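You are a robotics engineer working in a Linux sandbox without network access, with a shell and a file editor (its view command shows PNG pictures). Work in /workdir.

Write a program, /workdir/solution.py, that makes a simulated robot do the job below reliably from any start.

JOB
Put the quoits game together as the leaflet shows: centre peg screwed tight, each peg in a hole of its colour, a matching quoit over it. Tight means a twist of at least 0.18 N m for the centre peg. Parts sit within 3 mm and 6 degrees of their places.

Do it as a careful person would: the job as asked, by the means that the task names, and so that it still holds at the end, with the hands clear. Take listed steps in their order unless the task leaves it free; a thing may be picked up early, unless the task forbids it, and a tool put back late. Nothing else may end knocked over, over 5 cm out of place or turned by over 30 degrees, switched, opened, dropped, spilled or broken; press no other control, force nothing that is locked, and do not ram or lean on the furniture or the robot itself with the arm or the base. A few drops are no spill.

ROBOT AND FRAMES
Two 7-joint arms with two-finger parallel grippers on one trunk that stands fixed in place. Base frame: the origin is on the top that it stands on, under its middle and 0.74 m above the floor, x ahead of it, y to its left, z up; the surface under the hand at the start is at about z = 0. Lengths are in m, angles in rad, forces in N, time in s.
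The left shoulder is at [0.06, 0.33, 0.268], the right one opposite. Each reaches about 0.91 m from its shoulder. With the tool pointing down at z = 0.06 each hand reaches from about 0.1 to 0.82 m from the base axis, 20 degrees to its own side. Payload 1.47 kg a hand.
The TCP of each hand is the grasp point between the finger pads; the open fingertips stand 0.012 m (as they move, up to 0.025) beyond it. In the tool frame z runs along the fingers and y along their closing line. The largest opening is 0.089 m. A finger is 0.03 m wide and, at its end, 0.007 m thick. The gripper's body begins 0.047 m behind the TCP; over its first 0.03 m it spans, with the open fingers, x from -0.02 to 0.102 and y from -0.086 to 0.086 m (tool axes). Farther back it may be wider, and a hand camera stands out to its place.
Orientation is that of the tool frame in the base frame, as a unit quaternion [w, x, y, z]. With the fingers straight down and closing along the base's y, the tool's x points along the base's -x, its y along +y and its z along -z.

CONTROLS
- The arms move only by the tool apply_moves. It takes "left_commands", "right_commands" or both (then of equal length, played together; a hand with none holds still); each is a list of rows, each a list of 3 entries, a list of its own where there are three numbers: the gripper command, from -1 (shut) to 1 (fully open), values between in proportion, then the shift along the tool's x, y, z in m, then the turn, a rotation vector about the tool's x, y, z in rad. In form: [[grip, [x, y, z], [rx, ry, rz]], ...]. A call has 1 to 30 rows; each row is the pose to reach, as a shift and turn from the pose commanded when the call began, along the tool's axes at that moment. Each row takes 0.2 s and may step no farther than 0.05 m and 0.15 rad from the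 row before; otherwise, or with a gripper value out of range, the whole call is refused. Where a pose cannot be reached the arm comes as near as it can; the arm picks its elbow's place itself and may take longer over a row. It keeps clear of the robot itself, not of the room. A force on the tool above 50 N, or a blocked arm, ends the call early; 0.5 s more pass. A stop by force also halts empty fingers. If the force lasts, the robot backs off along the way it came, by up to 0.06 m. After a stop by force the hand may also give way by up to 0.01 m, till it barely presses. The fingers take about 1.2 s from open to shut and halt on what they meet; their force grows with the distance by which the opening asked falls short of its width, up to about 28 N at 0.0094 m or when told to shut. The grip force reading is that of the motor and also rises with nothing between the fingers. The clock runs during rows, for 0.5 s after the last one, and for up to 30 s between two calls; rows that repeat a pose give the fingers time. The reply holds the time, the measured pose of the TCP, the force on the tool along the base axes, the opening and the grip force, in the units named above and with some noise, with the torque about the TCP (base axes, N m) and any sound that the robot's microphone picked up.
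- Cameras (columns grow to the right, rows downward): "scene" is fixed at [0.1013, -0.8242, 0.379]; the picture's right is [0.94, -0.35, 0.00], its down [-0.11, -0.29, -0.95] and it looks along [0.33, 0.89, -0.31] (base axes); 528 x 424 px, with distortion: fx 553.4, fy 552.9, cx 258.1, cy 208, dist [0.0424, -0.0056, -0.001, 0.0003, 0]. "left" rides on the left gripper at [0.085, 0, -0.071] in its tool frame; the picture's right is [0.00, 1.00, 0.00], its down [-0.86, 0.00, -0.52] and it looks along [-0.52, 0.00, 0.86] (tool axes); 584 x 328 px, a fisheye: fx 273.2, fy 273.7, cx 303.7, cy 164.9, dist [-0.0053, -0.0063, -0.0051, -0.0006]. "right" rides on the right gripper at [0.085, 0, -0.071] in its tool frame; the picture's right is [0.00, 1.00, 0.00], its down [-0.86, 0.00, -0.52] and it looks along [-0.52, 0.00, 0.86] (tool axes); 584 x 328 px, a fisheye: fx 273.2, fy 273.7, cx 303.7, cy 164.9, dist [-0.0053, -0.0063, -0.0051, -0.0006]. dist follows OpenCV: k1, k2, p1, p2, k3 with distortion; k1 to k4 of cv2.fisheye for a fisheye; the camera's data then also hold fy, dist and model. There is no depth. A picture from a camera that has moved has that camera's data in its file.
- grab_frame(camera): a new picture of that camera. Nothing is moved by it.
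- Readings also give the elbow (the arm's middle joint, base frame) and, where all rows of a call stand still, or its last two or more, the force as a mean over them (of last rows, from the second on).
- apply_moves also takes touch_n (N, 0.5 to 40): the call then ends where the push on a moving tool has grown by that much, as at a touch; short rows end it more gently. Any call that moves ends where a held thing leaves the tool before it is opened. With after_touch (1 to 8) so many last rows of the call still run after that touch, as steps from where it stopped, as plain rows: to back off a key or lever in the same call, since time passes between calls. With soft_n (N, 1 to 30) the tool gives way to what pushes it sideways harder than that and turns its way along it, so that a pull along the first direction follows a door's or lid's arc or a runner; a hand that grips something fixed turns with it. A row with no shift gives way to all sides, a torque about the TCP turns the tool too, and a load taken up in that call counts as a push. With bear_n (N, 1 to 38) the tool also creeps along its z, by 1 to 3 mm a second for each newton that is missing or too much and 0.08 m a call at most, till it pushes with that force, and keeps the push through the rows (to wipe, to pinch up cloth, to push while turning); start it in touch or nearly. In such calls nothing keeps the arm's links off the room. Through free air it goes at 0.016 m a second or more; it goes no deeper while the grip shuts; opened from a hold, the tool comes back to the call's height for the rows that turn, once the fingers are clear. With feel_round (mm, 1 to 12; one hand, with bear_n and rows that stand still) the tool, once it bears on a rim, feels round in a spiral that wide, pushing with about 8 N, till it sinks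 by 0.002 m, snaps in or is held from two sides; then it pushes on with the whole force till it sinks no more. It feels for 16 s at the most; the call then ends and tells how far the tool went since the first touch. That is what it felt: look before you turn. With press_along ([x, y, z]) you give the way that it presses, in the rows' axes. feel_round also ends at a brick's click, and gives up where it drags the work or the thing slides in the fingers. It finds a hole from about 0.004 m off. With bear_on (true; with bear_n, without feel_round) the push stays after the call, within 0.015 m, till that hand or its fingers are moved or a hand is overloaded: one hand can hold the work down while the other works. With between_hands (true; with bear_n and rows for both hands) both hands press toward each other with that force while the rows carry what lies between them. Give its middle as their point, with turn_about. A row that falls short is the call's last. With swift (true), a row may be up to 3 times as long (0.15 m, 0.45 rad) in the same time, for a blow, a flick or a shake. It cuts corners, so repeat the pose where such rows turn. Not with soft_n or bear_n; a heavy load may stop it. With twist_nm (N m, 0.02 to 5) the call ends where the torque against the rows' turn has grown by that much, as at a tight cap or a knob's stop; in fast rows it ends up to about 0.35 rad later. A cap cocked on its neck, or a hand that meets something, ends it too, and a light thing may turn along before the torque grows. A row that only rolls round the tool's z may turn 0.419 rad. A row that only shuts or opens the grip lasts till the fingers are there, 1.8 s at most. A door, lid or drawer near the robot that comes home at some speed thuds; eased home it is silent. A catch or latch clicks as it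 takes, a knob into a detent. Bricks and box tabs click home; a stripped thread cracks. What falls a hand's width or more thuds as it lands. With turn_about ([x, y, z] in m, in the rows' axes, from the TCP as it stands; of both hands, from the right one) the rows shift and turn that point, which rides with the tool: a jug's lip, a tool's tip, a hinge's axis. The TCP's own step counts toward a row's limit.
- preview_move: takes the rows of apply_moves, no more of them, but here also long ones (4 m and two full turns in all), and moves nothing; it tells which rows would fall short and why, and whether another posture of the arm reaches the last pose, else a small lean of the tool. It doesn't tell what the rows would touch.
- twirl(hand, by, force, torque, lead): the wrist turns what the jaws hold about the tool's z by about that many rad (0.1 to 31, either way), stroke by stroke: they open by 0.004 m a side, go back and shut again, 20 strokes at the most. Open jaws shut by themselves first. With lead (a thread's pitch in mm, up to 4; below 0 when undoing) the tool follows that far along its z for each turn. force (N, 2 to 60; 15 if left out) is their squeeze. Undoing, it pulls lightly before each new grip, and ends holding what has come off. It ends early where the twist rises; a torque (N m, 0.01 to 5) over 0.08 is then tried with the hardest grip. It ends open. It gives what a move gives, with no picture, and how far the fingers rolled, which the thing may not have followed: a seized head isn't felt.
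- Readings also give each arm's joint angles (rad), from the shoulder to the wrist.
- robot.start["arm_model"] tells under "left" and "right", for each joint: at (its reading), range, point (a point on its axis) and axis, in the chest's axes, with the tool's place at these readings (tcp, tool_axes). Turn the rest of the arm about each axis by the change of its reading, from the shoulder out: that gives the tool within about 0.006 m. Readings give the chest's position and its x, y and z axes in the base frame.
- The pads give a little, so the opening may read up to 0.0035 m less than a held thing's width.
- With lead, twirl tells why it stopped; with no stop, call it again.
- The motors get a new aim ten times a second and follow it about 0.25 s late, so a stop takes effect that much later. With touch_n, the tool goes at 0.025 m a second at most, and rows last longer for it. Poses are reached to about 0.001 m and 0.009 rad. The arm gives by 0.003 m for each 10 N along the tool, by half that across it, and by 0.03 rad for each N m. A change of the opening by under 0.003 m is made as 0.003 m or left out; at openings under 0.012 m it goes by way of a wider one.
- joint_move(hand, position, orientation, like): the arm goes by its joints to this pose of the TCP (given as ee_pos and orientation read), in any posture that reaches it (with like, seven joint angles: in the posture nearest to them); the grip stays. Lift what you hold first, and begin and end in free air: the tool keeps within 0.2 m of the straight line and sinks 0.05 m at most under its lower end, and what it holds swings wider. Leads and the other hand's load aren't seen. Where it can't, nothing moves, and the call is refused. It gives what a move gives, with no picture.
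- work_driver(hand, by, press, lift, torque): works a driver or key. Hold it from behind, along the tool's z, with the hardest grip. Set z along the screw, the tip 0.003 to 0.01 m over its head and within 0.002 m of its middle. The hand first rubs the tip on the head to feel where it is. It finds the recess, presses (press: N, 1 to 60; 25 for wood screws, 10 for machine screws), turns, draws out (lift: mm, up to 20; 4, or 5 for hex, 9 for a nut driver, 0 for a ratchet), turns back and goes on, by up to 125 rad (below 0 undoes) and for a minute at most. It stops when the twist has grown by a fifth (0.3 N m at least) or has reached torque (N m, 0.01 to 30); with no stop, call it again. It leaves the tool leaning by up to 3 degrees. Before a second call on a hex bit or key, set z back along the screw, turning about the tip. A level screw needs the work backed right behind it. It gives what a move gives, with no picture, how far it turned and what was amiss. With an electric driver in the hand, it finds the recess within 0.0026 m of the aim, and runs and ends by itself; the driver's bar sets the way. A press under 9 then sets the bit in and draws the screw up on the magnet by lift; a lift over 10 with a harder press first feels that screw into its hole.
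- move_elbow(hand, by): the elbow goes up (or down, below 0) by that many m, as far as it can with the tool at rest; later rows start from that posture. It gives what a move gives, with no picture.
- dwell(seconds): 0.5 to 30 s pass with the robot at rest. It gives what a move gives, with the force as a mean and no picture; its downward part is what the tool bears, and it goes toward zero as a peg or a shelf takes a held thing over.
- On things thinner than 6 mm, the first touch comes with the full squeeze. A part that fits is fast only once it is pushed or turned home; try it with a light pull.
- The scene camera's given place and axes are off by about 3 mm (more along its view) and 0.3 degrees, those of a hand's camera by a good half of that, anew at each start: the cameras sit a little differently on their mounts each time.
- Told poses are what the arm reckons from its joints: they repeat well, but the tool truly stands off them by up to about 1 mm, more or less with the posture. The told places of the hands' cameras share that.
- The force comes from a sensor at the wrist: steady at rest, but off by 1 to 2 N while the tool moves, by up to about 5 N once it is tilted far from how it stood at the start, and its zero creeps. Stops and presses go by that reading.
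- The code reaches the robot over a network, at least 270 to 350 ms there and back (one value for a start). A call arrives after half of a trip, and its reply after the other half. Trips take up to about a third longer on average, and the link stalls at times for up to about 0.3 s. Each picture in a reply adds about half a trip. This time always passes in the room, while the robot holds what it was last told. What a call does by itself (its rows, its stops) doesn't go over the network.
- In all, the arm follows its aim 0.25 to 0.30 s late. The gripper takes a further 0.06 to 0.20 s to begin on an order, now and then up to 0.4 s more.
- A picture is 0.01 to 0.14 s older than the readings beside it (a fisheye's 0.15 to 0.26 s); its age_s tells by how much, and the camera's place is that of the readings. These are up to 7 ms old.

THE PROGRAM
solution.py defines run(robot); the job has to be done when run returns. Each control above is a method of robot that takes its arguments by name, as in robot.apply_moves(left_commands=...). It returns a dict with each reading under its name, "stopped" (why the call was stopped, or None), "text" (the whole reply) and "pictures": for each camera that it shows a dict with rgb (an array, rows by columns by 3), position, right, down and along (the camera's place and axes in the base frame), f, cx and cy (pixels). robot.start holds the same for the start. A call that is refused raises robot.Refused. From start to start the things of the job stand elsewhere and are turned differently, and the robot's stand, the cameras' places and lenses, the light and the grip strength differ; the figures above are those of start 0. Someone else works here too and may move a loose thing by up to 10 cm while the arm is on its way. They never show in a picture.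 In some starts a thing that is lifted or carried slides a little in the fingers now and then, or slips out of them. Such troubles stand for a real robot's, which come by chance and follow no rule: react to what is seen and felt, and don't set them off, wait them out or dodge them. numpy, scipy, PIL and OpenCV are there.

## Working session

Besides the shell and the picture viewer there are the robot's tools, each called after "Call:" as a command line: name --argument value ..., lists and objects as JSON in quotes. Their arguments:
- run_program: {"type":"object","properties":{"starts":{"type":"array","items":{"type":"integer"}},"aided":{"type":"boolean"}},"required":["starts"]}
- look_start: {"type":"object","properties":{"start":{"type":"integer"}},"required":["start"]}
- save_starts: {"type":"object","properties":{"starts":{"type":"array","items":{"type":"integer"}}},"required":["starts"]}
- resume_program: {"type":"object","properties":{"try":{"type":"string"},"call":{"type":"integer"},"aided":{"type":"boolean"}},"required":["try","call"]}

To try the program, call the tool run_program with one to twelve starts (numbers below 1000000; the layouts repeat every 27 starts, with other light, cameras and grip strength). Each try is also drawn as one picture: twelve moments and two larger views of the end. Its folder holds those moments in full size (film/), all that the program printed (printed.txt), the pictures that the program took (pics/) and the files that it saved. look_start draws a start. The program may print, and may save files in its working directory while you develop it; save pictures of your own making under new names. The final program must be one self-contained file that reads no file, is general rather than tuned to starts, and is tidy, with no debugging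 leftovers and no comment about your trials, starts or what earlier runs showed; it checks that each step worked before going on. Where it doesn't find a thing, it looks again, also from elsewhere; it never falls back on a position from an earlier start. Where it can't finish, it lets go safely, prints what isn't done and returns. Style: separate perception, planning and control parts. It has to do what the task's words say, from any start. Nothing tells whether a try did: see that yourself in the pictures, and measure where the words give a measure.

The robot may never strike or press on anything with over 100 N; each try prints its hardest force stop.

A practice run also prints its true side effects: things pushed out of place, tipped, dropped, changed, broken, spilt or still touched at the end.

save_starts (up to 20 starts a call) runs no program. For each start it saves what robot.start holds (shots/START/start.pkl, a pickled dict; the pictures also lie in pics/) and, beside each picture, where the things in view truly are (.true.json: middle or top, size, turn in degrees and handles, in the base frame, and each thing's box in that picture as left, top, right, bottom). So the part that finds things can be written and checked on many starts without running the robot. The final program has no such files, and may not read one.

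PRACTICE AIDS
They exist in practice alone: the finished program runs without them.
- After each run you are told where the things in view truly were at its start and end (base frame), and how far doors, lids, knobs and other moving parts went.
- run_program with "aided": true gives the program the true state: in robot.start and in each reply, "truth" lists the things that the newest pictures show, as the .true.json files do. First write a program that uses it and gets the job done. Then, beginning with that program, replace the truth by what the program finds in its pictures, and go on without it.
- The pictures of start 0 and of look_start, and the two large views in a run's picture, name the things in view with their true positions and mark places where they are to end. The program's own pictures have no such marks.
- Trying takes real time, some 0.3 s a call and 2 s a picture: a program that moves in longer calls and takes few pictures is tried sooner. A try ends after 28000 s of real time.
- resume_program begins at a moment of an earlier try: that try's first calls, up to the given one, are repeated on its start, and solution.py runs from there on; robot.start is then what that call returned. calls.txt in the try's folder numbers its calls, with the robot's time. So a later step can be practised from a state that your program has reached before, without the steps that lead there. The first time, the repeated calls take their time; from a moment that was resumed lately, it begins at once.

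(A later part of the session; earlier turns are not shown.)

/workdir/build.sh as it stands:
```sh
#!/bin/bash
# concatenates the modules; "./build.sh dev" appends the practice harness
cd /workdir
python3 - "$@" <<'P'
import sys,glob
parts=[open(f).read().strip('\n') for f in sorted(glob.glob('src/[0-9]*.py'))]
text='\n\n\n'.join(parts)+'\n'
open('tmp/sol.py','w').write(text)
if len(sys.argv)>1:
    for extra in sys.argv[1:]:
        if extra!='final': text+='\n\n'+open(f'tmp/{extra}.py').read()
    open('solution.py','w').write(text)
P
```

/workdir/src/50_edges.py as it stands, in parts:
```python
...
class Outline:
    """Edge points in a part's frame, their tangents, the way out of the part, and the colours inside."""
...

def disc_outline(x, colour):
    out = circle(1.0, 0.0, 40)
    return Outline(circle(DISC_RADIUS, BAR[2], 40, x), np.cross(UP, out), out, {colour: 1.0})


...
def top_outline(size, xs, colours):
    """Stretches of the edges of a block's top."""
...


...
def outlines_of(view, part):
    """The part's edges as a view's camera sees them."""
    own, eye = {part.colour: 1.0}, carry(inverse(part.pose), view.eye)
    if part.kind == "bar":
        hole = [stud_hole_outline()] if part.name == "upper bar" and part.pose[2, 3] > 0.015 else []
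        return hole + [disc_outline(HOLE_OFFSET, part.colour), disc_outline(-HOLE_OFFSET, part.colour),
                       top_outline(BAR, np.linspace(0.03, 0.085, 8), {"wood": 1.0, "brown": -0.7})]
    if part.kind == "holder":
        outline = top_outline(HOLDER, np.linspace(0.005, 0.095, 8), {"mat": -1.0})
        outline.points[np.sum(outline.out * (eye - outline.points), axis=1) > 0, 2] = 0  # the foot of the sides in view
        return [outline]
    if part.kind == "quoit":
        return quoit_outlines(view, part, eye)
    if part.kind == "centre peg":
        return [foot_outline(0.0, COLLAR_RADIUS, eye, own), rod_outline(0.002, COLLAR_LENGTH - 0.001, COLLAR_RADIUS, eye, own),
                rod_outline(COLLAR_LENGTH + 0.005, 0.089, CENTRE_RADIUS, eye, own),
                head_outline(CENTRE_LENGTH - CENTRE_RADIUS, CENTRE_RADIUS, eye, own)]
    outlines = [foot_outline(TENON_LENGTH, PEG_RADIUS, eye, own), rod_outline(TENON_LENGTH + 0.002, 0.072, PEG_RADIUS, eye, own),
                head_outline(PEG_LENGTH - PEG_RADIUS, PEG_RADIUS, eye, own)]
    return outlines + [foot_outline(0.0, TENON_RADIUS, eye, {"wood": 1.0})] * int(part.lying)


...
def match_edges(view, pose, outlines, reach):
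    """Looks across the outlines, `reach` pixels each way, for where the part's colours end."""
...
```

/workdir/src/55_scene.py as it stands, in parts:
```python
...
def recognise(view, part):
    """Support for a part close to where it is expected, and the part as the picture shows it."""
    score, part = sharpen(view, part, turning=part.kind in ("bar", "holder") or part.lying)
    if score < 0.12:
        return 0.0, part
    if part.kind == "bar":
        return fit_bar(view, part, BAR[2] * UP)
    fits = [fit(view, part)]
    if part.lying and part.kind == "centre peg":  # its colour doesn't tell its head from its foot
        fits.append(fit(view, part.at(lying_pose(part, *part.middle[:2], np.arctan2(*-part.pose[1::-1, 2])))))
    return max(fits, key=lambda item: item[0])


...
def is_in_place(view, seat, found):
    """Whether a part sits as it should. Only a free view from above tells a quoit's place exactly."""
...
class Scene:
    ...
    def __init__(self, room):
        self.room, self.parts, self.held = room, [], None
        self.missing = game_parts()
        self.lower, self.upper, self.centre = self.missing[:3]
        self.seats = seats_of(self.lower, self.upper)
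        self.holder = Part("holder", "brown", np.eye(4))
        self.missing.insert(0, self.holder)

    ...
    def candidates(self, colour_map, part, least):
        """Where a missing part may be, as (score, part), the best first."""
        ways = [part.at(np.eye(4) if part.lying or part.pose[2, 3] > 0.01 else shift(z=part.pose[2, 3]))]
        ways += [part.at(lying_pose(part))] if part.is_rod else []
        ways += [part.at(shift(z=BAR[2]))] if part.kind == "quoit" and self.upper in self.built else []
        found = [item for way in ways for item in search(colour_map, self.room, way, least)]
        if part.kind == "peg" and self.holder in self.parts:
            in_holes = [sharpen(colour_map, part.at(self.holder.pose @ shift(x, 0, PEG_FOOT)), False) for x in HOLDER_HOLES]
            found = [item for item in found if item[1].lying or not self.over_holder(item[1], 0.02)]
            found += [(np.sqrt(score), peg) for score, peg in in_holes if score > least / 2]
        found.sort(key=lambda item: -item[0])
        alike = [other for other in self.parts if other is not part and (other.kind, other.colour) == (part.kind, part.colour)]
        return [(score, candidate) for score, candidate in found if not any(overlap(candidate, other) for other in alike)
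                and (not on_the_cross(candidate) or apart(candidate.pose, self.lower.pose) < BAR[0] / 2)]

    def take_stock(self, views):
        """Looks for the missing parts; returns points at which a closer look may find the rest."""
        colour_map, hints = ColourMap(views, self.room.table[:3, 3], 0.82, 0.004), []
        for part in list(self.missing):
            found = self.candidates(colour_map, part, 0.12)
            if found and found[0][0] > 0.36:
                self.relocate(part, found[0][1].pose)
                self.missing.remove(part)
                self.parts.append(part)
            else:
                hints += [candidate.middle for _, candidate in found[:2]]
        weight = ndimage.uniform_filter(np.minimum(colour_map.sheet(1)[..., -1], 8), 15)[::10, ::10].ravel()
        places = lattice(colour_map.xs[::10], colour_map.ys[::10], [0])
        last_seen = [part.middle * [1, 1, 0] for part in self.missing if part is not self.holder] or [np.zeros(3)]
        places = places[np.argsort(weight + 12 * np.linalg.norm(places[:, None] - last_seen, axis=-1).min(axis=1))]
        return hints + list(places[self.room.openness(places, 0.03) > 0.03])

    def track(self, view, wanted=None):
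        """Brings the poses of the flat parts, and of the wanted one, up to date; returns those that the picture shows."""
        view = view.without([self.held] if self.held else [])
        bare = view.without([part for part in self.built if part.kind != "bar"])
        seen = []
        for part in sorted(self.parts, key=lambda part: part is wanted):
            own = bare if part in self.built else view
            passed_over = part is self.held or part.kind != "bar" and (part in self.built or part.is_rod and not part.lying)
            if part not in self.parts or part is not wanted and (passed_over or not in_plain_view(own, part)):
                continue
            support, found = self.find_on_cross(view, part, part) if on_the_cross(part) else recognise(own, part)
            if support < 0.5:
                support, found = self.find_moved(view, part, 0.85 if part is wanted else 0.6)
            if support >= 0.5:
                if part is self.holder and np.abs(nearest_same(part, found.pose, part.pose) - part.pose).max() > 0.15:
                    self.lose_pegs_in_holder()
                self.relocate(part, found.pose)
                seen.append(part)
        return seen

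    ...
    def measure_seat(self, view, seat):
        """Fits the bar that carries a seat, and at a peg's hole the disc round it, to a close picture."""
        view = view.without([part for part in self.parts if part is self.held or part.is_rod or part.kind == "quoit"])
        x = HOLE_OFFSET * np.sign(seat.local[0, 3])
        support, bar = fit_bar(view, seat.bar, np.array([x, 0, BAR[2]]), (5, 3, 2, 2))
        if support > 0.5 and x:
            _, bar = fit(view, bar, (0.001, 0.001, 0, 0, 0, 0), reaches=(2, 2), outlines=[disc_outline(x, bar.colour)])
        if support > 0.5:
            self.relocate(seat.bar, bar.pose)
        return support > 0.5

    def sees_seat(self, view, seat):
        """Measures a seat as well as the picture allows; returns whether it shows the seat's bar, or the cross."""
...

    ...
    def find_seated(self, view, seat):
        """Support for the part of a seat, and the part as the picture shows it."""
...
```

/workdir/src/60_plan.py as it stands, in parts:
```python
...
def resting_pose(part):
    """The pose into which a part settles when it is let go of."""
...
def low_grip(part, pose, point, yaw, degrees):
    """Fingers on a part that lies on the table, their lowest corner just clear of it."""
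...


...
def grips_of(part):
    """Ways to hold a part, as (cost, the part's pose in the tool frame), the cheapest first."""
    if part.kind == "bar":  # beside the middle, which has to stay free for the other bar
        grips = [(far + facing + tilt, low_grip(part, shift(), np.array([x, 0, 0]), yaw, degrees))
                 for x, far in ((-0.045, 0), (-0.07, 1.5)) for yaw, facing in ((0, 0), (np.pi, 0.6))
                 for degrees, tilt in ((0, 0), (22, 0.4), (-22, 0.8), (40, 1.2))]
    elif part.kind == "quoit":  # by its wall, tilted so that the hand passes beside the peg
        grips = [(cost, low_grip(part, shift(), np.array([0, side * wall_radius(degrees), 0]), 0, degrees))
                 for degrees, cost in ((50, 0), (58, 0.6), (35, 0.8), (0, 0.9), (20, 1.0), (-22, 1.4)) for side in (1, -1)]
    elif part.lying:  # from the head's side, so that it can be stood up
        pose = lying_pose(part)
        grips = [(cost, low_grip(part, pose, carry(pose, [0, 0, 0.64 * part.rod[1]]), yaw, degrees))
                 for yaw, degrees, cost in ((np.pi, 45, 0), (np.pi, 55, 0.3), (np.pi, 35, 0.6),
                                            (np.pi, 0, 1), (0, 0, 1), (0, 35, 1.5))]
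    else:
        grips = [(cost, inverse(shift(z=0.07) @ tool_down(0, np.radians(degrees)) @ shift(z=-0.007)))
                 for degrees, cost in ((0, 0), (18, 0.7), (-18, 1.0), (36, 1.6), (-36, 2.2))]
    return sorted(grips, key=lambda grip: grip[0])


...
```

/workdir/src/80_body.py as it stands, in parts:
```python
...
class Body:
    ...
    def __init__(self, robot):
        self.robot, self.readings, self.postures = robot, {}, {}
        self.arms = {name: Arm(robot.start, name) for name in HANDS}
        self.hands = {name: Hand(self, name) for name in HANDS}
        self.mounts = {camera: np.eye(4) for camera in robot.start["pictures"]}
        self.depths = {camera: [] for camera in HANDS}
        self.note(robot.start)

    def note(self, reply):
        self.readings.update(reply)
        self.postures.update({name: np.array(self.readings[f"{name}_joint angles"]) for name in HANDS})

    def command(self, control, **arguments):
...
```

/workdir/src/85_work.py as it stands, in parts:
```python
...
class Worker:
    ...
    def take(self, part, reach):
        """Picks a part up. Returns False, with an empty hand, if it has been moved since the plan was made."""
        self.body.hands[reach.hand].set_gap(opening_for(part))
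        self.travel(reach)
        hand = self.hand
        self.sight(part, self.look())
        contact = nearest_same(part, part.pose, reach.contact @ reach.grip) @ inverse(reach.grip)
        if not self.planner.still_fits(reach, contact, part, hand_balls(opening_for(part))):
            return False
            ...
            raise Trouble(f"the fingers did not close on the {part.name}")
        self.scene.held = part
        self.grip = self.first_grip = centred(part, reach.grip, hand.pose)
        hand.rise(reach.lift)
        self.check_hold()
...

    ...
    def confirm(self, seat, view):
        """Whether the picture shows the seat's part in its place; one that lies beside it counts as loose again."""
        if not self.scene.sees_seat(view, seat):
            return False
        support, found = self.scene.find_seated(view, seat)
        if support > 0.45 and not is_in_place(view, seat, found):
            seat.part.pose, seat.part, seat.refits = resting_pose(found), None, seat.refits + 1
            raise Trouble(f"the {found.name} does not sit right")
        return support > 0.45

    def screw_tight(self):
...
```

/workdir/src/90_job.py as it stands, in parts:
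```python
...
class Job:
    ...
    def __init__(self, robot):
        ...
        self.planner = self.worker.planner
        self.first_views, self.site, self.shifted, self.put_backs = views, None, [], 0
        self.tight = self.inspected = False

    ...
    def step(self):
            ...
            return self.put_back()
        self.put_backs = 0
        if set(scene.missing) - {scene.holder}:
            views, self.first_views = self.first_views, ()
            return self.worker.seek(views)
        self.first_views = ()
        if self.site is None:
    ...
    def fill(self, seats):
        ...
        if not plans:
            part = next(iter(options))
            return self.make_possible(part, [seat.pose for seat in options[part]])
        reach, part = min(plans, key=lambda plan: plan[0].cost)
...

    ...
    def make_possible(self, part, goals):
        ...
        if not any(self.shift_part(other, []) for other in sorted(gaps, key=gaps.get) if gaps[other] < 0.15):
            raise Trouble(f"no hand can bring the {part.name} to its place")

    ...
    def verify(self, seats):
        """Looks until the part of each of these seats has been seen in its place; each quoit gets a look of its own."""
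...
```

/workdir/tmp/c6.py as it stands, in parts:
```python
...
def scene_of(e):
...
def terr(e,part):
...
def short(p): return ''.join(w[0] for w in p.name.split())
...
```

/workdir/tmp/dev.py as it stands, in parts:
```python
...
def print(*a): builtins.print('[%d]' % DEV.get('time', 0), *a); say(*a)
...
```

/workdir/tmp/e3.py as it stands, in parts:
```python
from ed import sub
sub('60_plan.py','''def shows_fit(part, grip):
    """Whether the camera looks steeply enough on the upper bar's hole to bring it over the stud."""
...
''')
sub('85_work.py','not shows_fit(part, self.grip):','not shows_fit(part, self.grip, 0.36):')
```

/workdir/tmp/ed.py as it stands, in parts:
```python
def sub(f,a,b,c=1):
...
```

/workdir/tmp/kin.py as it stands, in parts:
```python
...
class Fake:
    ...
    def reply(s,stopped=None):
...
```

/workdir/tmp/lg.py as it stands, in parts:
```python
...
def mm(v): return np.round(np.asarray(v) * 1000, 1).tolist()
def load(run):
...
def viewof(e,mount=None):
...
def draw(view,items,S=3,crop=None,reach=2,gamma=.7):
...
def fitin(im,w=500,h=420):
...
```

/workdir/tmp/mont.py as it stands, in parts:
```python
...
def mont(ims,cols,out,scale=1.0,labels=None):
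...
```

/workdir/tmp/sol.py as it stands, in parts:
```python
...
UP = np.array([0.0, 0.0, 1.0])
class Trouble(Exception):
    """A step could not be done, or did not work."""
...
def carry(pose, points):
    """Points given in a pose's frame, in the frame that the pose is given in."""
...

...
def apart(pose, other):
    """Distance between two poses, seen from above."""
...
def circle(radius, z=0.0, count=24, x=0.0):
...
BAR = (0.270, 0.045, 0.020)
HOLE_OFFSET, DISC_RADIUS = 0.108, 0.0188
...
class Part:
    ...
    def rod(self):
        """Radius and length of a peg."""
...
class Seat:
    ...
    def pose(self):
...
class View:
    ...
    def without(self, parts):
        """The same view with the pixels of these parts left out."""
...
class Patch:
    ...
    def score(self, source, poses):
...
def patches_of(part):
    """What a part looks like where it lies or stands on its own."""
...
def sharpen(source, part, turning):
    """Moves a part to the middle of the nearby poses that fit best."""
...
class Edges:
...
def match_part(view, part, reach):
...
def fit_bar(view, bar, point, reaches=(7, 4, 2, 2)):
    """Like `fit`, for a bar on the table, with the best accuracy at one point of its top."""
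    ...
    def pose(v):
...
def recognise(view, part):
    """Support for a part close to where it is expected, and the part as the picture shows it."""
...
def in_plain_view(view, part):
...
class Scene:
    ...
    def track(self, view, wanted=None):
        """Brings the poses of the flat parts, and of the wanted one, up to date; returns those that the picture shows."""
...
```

```bash
cd /workdir; ls runs | tail -30; grep -n "VERIFY" runs/022_start95/diag.txt | head; awk '/VERIFY/{f=1} f' runs/022_start95/diag.txt | head -90 | cut -c1-220
```

```text
018_start50
019_start33
019_start34
019_start44
019_start47
019_start51
019_start52
019_start53
019_start54
019_start55
019_start58
019_start64
019_start67
020_start54
021_start54
022_start100
022_start83
022_start84
022_start86
022_start89
022_start90
022_start92
022_start93
022_start95
022_start96
022_start97
022_start99
023_start99
024_start99
025_start99
219:[ 751 p73 c356] VERIFY 8
[ 751 p73 c356] VERIFY 8
[ 751 p73 c356]  LOOK AT [ 0.43 -0.07  0.02]
[ 766 p73 c362]    JM off [-0.48  0.    0.48 -0.01 -0.    0.01  0.  ] [ 0.21 -0.   -0.03  1.95  0.14  0.78 -0.31]
[ 769 p74 c364]   track lb[2.3,-3.0,0.0]y2.6
[ 769 p74 c364]   seat True [2.2,-3.1,0.0]y2.7 [469.1, 80.7]
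[ 769 p74 c364]   seated red peg 0.86 off [-0.1, 0.0] lean 0.1 [-1.1,1.8,-0.0]
[ 769 p74 c364]   seat True [2.0,-2.9,0.0]y2.6 [289.1, -38.6]
[ 769 p74 c364]   seated red peg 0.69 off [-0.1, 0.3] lean 7.0 [1.3,-1.7,-0.4]t0/7.0
[ 769 p74 c364] Trouble: the red peg does not sit right
[ 769 p74 c364] TAKE red peg left cost 0.4 at [ 0.289 -0.038  0.053] tilt 0 q [ 1.  -0.1  0.   2.2 -0.   1.  -0.2]
[ 773 p75 c367]   track lb[-0.9,1.2,-0.0]y-0.2 ub[-0.9,1.2,0.0]y0.1
[ 773 p75 c367] Trouble: the red peg is not where it was seen
[ 777 p76 c369]  LOOK AT [ 0.29 -0.04  0.  ]
[ 779 p77 c371]   stock 2 missing []
[ 779 p77 c371] TAKE red peg left cost 0.5 at [ 0.283 -0.03   0.053] tilt 0 q [ 1.  -0.1  0.   2.3 -0.   1.   0.5]
[ 783 p78 c374]   track lb[-1.2,0.4,-0.0]y-0.2
[ 783 p78 c374] Trouble: the red peg is not where it was seen
[ 786 p79 c376]  LOOK AT [ 0.28 -0.03  0.  ]
[ 789 p80 c378]   stock 2 missing []
[ 789 p80 c378] TAKE red peg left cost 0.5 at [ 0.282 -0.03   0.053] tilt 0 q [ 1.  -0.1 -0.   2.3 -0.   1.   1. ]
[ 793 p81 c381]   track 
[ 793 p81 c381] Trouble: the red peg is not where it was seen
[ 796 p82 c383]  LOOK AT [ 0.28 -0.03  0.  ]
[ 798 p83 c385]   stock 2 missing []
[ 798 p83 c385] TAKE red peg left cost 0.6 at [ 0.282 -0.032  0.053] tilt 0 q [ 1.  -0.1  0.   2.3 -0.   1.  -0.8]
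[ 804 p84 c388]   track lb[0.0,0.8,0.0]y-0.2 ub[0.0,0.8,-0.0]y0.1
[ 804 p84 c388] Trouble: the red peg is not where it was seen
[ 807 p85 c390]  LOOK AT [ 0.28 -0.03  0.  ]
[ 809 p86 c392]   stock 2 missing []
[ 809 p86 c392] TAKE red peg left cost 0.6 at [ 0.285 -0.03   0.053] tilt 0 q [ 1.  -0.1 -0.   2.3 -0.   1.  -1.3]
[ 813 p87 c395]   track lb[-0.4,0.6,0.0]y-0.1 ub[-0.4,0.6,0.0]y0.0
[ 813 p87 c395] Trouble: the red peg is not where it was seen
[ 817 p88 c397]  LOOK AT [ 0.28 -0.03  0.  ]
[ 819 p89 c399]   stock 2 missing []
[ 819 p89 c399] TAKE red peg right cost 0.8 at [ 0.287 -0.029  0.053] tilt 0 q [ 0.9 -0.3  0.   2.4  0.   1.  -0.1]
[ 830 p89 c403]    JM off [-0.39  0.    0.38 -0.    0.01  0.   -0.01] [-0.12 -0.03 -0.05  1.59  0.02  1.24 -0.07]
[ 833 p90 c405]   track 
[ 833 p90 c405] Trouble: the red peg is not where it was seen
[ 837 p91 c407]  LOOK AT [ 0.29 -0.03  0.  ]
[ 840 p92 c409]   stock 2 missing []
[ 840 p92 c409] TAKE red peg right cost 0.6 at [ 0.285 -0.032  0.053] tilt 0 q [ 0.9 -0.3  0.   2.4  0.   1.  -0.6]
[ 846 p93 c412]   track lb[0.3,0.9,0.0]y0.0
[ 846 p93 c412] Trouble: the red peg is not where it was seen
[ 850 p94 c414]  LOOK AT [ 0.28 -0.03  0.  ]
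[ 861 p95 c419]   stock 2 missing []
[ 861 p95 c419] TAKE red peg left cost 0.8 at [ 0.284 -0.034  0.053] tilt 0 q [ 1.  -0.1 -0.   2.3 -0.   1.  -1.9]
[ 866 p96 c422]   track lb[0.0,0.4,0.0]y-0.1
[ 866 p96 c422] Trouble: the red peg is not where it was seen
[ 866 p96 c422] CAPPED
[ 866 p96 c422] END
```

```bash
cd /workdir; grep -n "SOUND\|Trouble\|TAKE" runs/022_start99/diag.txt | cut -c1-200 | head -70
```

```text
5:[   8 p8 c9] TAKE lower bar right cost 0.4 at [0.397 0.232 0.01 ] tilt 0 q [ 1.1  0.6 -0.   1.5 -0.   1.   0.3]
10:[  42 p9 c18]    SOUND {'heard': 'thud'}
11:[  42 p9 c18] Trouble: the right arm was stopped (right hand): the held thing left the tool; the commanded pose is now the measured one
12:[  42 p9 c18] Trouble: the lower bar slipped out of the fingers
18:[  53 p12 c25] Trouble: the lower bar is not where it was seen
21:[  60 p14 c29] TAKE lower bar left cost 1.0 at [0.428 0.242 0.01 ] tilt 0 q [ 0.2 -0.1 -0.   2.4  0.   0.8 -2.3]
31:[  98 p17 c46] TAKE upper bar left cost 2.1 at [0.379 0.48  0.01 ] tilt 0 q [-0.5 -0.1  0.   2.5  0.   0.8 -2.6]
47:[ 143 p21 c68] TAKE centre peg left cost 2.1 at [0.621 0.583 0.014] tilt 45 q [ 0.   0.4 -0.3  2.3  0.8 -0.3 -0.4]
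56:[ 181 p24 c86] TAKE centre peg left cost 0.3 at [0.576 0.55  0.058] tilt 0 q [-0.4  0.3  0.   1.7  0.   1.1  0.4]
91:[ 334 p36 c162] TAKE blue peg left cost 0.1 at [0.553 0.35  0.055] tilt 0 q [-0.   0.1 -0.   2.   0.   1.  -0.2]
105:[ 370 p40 c180] TAKE red peg left cost 0.1 at [0.6   0.37  0.055] tilt 0 q [-0.1  0.3 -0.   1.8  0.   1.1 -0.2]
119:[ 408 p44 c198] TAKE blue peg left cost 0.1 at [0.69  0.412 0.055] tilt 0 q [-0.1  0.6 -0.   1.3  0.   1.2 -0. ]
133:[ 452 p48 c220] TAKE red peg left cost 0.1 at [0.646 0.392 0.055] tilt 0 q [-0.1  0.4 -0.   1.6  0.   1.1 -0. ]
150:[ 498 p53 c244] TAKE red quoit right cost 3.0 at [0.174 0.137 0.01 ] tilt 50 q [ 1.1  0.7 -0.   1.4  0.6  1.7 -2.5]
163:[ 556 p57 c267]    SOUND {'heard': 'thud'}
173:[ 570 p60 c277] TAKE red quoit left cost 3.1 at [0.408 0.075 0.01 ] tilt 50 q [ 0.9  0.5  0.   1.8 -0.7  1.5  2.5]
191:[ 620 p65 c300] TAKE blue quoit left cost 3.0 at [ 0.196 -0.067  0.01 ] tilt 50 q [ 0.7  0.6  0.4  1.6  0.3  1.6 -2.5]
210:[ 670 p71 c324] TAKE blue quoit right cost 3.7 at [0.256 0.252 0.01 ] tilt 50 q [ 1.4  0.4  0.   2.  -1.2  0.9  2.1]
255:[ 737 p79 c360] Trouble: the blue quoit does not sit right
256:[ 737 p79 c360] TAKE blue quoit left cost 5.3 at [0.514 0.114 0.03 ] tilt 50 q [ 0.8  0.2  0.   2.1 -0.9  1.2  2.3]
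374:[ 871 p97 c430] Trouble: not seen in place: red peg, blue peg
385:[ 897 p101 c442] TAKE blue peg left cost 1.6 at [0.489 0.405 0.009] tilt 45 q [-0.5  0.3 -0.   2.   0.7  1.3 -2.4]
394:[ 934 p104 c457] TAKE blue peg left cost 0.5 at [0.5   0.451 0.048] tilt 0 q [-0.3  0.  -0.   2.2  0.   1.   0.3]
411:[ 978 p109 c479] Trouble: no hand can bring the red peg to its place
415:[ 981 p110 c481] Trouble: no hand can bring the red peg to its place
419:[ 985 p111 c483] Trouble: no hand can bring the red peg to its place
423:[ 988 p112 c485] Trouble: no hand can bring the red peg to its place
427:[ 991 p113 c487] Trouble: no hand can bring the red peg to its place
431:[ 997 p114 c489] Trouble: no hand can bring the red peg to its place
```

```bash
cd /workdir; ./build.sh; cd tmp; cat > r1.py <<'E'
from c6 import *
L=load('022_start95')
e=L[74]; v=viewof(e); sc=scene_of(e)
bare=v.without([p for p in sc.built if p.kind!='bar'])
print('prior',terr(e,sc.lower),terr(e,sc.upper), in_plain_view(bare,sc.lower), in_plain_view(bare,sc.upper))
for bar in (sc.lower,sc.upper):
    s,p=sharpen(bare,bar,True); print('sharpen %.2f'%s,terr(e,p))
    for start in (bar,p):
      for reaches in ((7,4,2,2),(5,3,2,2),(2,2)):
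        s,f=fit_bar(bare,start,BAR[2]*UP,reaches); E=match_part(bare,f,2); print('  ',reaches,'%.2f'%s,terr(e,f),len(E.points),E.weights.sum().round())
s,f=recognise(bare,sc.lower)
mont([fitin(draw(bare,[sc.lower,sc.upper],3,40),800,600),fitin(draw(bare,[f],3,60),800,600)],2,'a.jpg')
E
python3 r1.py
```

```text
prior [-0.2,0.3,0.0]y0.0 [-0.2,0.3,0.0]y-0.0 True True
sharpen 0.03 [6.5,6.8,-0.0]y-2.1
   (7, 4, 2, 2) 0.94 [-0.9,1.1,0.0]y-0.1 69 67.0
   (5, 3, 2, 2) 0.93 [-0.9,1.1,0.0]y-0.1 69 67.0
   (2, 2) 0.94 [-1.0,1.1,0.0]y-0.1 69 67.0
   (7, 4, 2, 2) 0.94 [-0.9,1.1,0.0]y-0.1 69 67.0
   (5, 3, 2, 2) 0.93 [-0.9,1.1,0.0]y-0.1 69 67.0
   (2, 2) 0.58 [-0.7,2.6,0.0]y-0.6 67 67.0
sharpen 0.07 [8.8,3.3,0.0]y2.7
   (7, 4, 2, 2) 1.00 [-0.5,1.0,0.0]y0.0 68 67.0
   (5, 3, 2, 2) 1.00 [-0.5,1.0,-0.0]y0.0 68 67.0
   (2, 2) 1.00 [-0.5,1.0,0.0]y0.0 68 67.0
   (7, 4, 2, 2) 0.76 [-0.6,1.2,0.0]y0.1 70 69.0
   (5, 3, 2, 2) 0.42 [4.5,3.4,-0.0]y3.0 49 31.0
   (2, 2) 0.44 [4.7,3.4,0.0]y3.2 48 32.0
```

View /workdir/tmp/a.jpg

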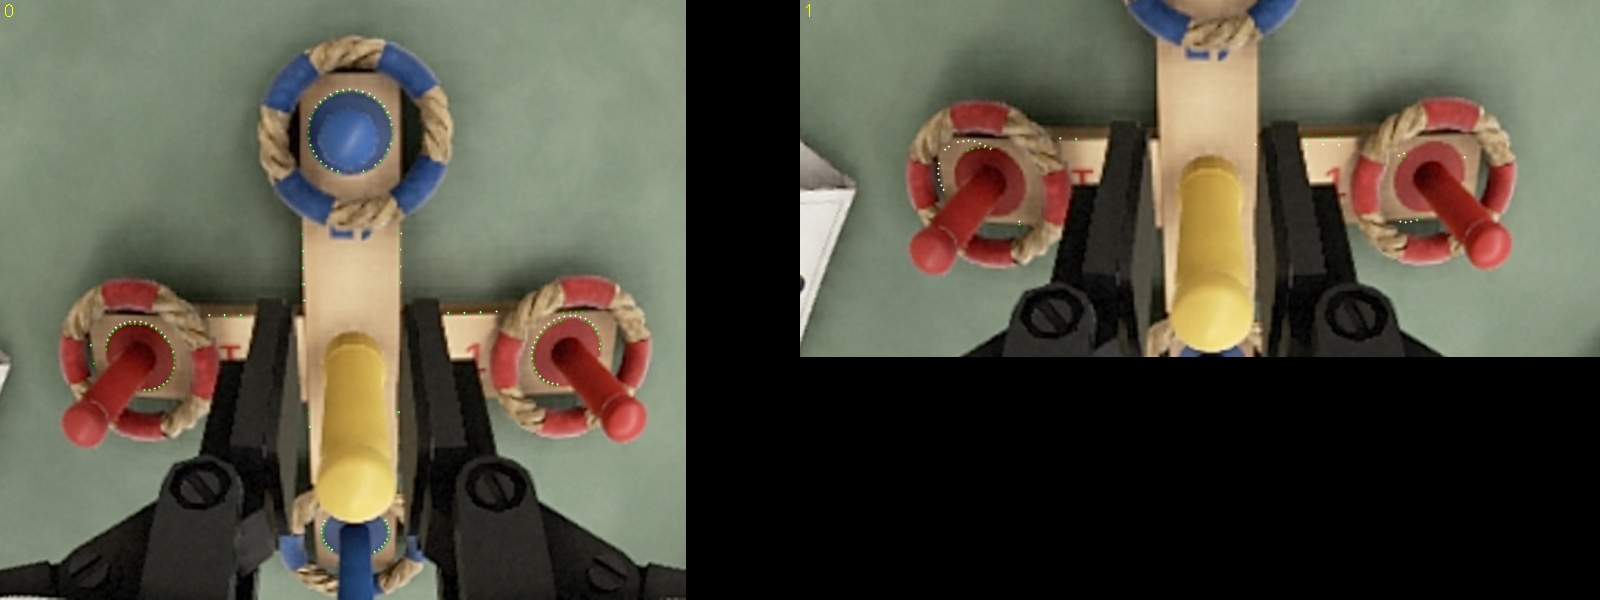

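```bash
cd /workdir/tmp; cat > r1.py <<'E'
from c6 import *
L=load('022_start95')
for mount in (L[74]['mount'],L[75]['mount']):
    e=L[74]; v=viewof(e,mount); sc=scene_of(e)
    bare=v.without([p for p in sc.built if p.kind!='bar'])
    s,p=sharpen(bare,sc.lower,True); print('sharpen %.2f'%s,terr(e,p), [round(float(q.score(bare,sc.lower.pose[None])[0]),2) for q in patches_of(sc.lower)])
    print([short(p)+terr(e,p) for p in sc.track(v)], mm(mount[:3,3]), e['camera'], L[75]['camera'])
E
python3 r1.py; sed -n 205,219p ../runs/022_start95/diag.txt | cut -c1-200
```

```text
sharpen 0.03 [6.5,6.8,-0.0]y-2.1 [0.0, 0.8, 0.8, 0.0, 0.99, 0.9]
[] [0.4, 0.2, -1.4] left left
sharpen 0.03 [6.5,6.8,-0.0]y-2.1 [0.0, 0.8, 0.8, 0.0, 0.99, 0.9]
[] [0.4, 0.2, -1.4] left left
[ 729 p69 c342]   track 
[ 729 p69 c342]   seat True [-0.4,0.4,-0.0]y-0.2 [283.8, -30.9]
[ 731 p69 c343]   q [ 1.6  0.3 -0.3  2.  -0.5  1.5  2.5]
[ 736 p70 c345]   in hand 0.50 moved [-0.6, 1.0, 0.0] [0.2,0.5,-1.4]t2/0.4
[ 736 p70 c345]   seat True [-0.2,0.3,0.0]y0.1 [284.6, -31.3]
[ 740 p70 c347]    touch True [0.6, 0.8, -0.8] F [0.2, 0.4, -0.6]
[ 740 p71 c348]   in hand 0.60 moved [0.1, -0.2, 0.0] [0.4,0.4,-1.0]t1/0.2
[ 740 p71 c348]   seat True [-0.5,0.1,0.0]y0.1 [284.3, -31.4]
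[ 747 p71 c352]    touch True [-0.3, 0.4, 0.4] F [0.5, 0.7, -0.3]
[ 747 p72 c353]   in hand 0.55 moved [0.1, -0.2, 0.0] [1.1,-0.3,-1.0]t1/0.3
[ 747 p72 c353]   seat True [-0.6,-0.1,0.0]y0.0 [284.1, -31.6]
[ 747 p72 c353]   let go at [284.1, -31.3, 20.0] F [0.5, 0.7, -0.3]
[ 751 p73 c356]   seat True [-0.2,0.3,0.0]y0.0 [284.2, -31.4]
[ 751 p73 c356]   seated red quoit 0.81 off [-0.7, 0.4] lean 0.0 [0.5,1.0,0.0]
[ 751 p73 c356] VERIFY 8
```

```bash
cd /workdir/tmp; cat > e1.py <<'E'
from ed import sub
sub('55_scene.py','''    """Support for a part close to where it is expected, and the part as the picture shows it."""
    score, part = sharpen(''','''    """Support for a part close to where it is expected, and the part as the picture shows it."""
    if part.kind == "bar":  # the rims of both discs are proof enough, also where most of the bar is hidden
        support, found = fit_bar(view, part, BAR[2] * UP)
        rims = match_edges(view, found.pose, disc_outlines(part.colour), 2)
        if len(rims.points) > 46 and min(support, rims.support(found.pose)) > 0.75:
            return support, found
    score, part = sharpen(''')
sub('50_edges.py','''def disc_outline(x, colour):
    out = circle(1.0, 0.0, 40)
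    return Outline(circle(DISC_RADIUS, BAR[2], 40, x), np.cross(UP, out), out, {colour: 1.0})
''','''def disc_outlines(colour, xs=(HOLE_OFFSET, -HOLE_OFFSET)):
    out = circle(1.0, 0.0, 40)
    return [Outline(circle(DISC_RADIUS, BAR[2], 40, x), np.cross(UP, out), out, {colour: 1.0}) for x in xs]
''')
sub('50_edges.py','''        return hole + [disc_outline(HOLE_OFFSET, part.colour), disc_outline(-HOLE_OFFSET, part.colour),
                       top_outline(BAR, np.linspace(0.03, 0.085, 8), {"wood": 1.0, "brown": -0.7})]''',
'''        return hole + disc_outlines(part.colour) + [top_outline(BAR, np.linspace(0.03, 0.085, 8), {"wood": 1.0, "brown": -0.7})]''')
sub('55_scene.py','outlines=[disc_outline(x, bar.colour)])','outlines=disc_outlines(bar.colour, [x]))')
# a rod that seems to lean needs another view
sub('85_work.py','''        """Whether the picture shows the seat's part in its place; one that lies beside it counts as loose again."""
        if not self.scene.sees_seat(view, seat):
            return False
        support, found = self.scene.find_seated(view, seat)
        if support > 0.45 and not is_in_place(view, seat, found):
            seat.part.pose, seat.part, seat.refits = resting_pose(found), None, seat.refits + 1
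            raise Trouble(f"the {found.name} does not sit right")
        return support > 0.45
''','''        """Whether the picture shows the seat's part in its place; a bar or quoit beside it counts as loose again."""
        if not self.scene.sees_seat(view, seat):
            return False
        support, found = self.scene.find_seated(view, seat)
        seen, in_place = support > 0.45, is_in_place(view, seat, found)
        if seen and not in_place and not found.is_rod:
            seat.part.pose, seat.part, seat.refits = resting_pose(found), None, seat.refits + 1
            raise Trouble(f"the {found.name} does not sit right")
        return seen and in_place
''')
sub('55_scene.py','''                self.parts.append(part)
            else:''','''                self.parts.append(part)
                self.adopt(part)
            else:''')
sub('55_scene.py','''    def track(self, view, wanted=None):''','''    def adopt(self, part):
        """A peg that is found standing at a free hole of the cross can only stand in that hole."""
        for seat in self.seats[2:7] if self.upper in self.built and not part.lying else ():
            if seat.name == part.name and not seat.part and apart(seat.pose, part.pose) < 0.01:
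                seat.part, part.pose = part, seat.pose

    def track(self, view, wanted=None):''')
sub('55_scene.py','''            found += [(np.sqrt(score), peg) for score, peg in in_holes if score > least / 2]
''','''            found += [(score if part in self.handled else np.sqrt(score), peg) for score, peg in in_holes if score > least / 2]
''')
sub('55_scene.py','''        self.room, self.parts, self.held = room, [], None
''','''        self.room, self.parts, self.held, self.handled = room, [], None, set()
''')
sub('85_work.py','''        self.scene.held = part
        self.grip = self.first_grip''','''        self.scene.held = part
        self.scene.handled.add(part)
        self.grip = self.first_grip''')
# a thud
sub('80_body.py','''        self.robot, self.readings, self.postures = robot, {}, {}
''','''        self.robot, self.readings, self.postures, self.heard_thud = robot, {}, {}, False
''')
sub('80_body.py','''        self.readings.update(reply)
''','''        self.readings.update(reply)
        self.heard_thud |= "thud" in str(reply.get("heard"))
''')
sub('90_job.py','''        self.put_backs = 0
        if set(scene.missing)''','''        self.put_backs = 0
        if self.body.heard_thud:  # something has fallen, and may have taken other parts with it
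            self.body.heard_thud = False
            return self.verify([seat for seat in scene.seats[2:] if seat.part])
        if set(scene.missing)''')
sub('90_job.py','''            part = next(iter(options))
            return self.make_possible''','''            part = min(options, key=self.hindered.count)
            return self.make_possible''')
sub('90_job.py','''            raise Trouble(f"no hand can bring''','''            self.hindered.append(part)
            raise Trouble(f"no hand can bring''')
sub('90_job.py','''        self.first_views, self.site, self.shifted, self.put_backs = views, None, [], 0
''','''        self.first_views, self.site, self.put_backs = views, None, 0
        self.shifted, self.hindered = [], []  # parts that were moved to a free spot, and that could not be
''')
sub('60_plan.py','''        grips = [(cost, low_grip(part, pose, carry(pose, [0, 0, 0.64 * part.rod[1]]), yaw, degrees))
                 for yaw, degrees, cost in ((np.pi, 45, 0), (np.pi, 55, 0.3), (np.pi, 35, 0.6),
                                            (np.pi, 0, 1), (0, 0, 1), (0, 35, 1.5))]''',
'''        grips = [(cost, low_grip(part, pose, carry(pose, [0, 0, along * part.rod[1]]), yaw, degrees))
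                 for along, yaw, degrees, cost in ((0.64, np.pi, 45, 0), (0.64, np.pi, 55, 0.3), (0.64, np.pi, 35, 0.6),
                                                   (0.64, np.pi, 0, 1), (0.64, 0, 0, 1), (0.64, 0, 35, 1.5),
                                                   (0.3, np.pi, 0, 3), (0.3, 0, 0, 3), (0.9, np.pi, 0, 3), (0.9, 0, 0, 3))]''')
E
python3 e1.py; cd ..; grep -n "disc_outline(" src/*.py; ./build.sh dev; cd tmp; python3 r1.py; grep -n "" ../runs/022_start99/calls.txt | sed -n 262,282p | cut -c1-160
```

```text
sharpen 0.03 [6.5,6.8,-0.0]y-2.1 [0.0, 0.8, 0.8, 0.0, 0.99, 0.9]
['lb[-0.5,1.0,0.0]y-0.1', 'ub[-0.5,1.0,0.0]y0.0'] [0.4, 0.2, -1.4] left left
sharpen 0.03 [6.5,6.8,-0.0]y-2.1 [0.0, 0.8, 0.8, 0.0, 0.99, 0.9]
['lb[-0.5,1.0,0.0]y-0.1', 'ub[-0.5,1.0,0.0]y0.0'] [0.4, 0.2, -1.4] left left
262:262 549.5 s apply_moves
263:263 549.9 s grab_frame
264:264 552.0 s apply_moves
265:265 554.2 s apply_moves
266:266 554.5 s grab_frame
267:267 556.5 s apply_moves
268:268 558.5 s apply_moves
269:269 558.8 s grab_frame
270:270 561.0 s apply_moves
271:271 562.3 s apply_moves
272:272 563.5 s apply_moves
273:273 565.6 s apply_moves
274:274 566.0 s grab_frame
275:275 568.2 s apply_moves
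276:276 570.2 s apply_moves
277:277 570.6 s grab_frame
278:278 578.1 s apply_moves
279:279 581.1 s joint_move
280:280 582.9 s joint_move
281:281 586.8 s joint_move
282:282 587.2 s grab_frame
```

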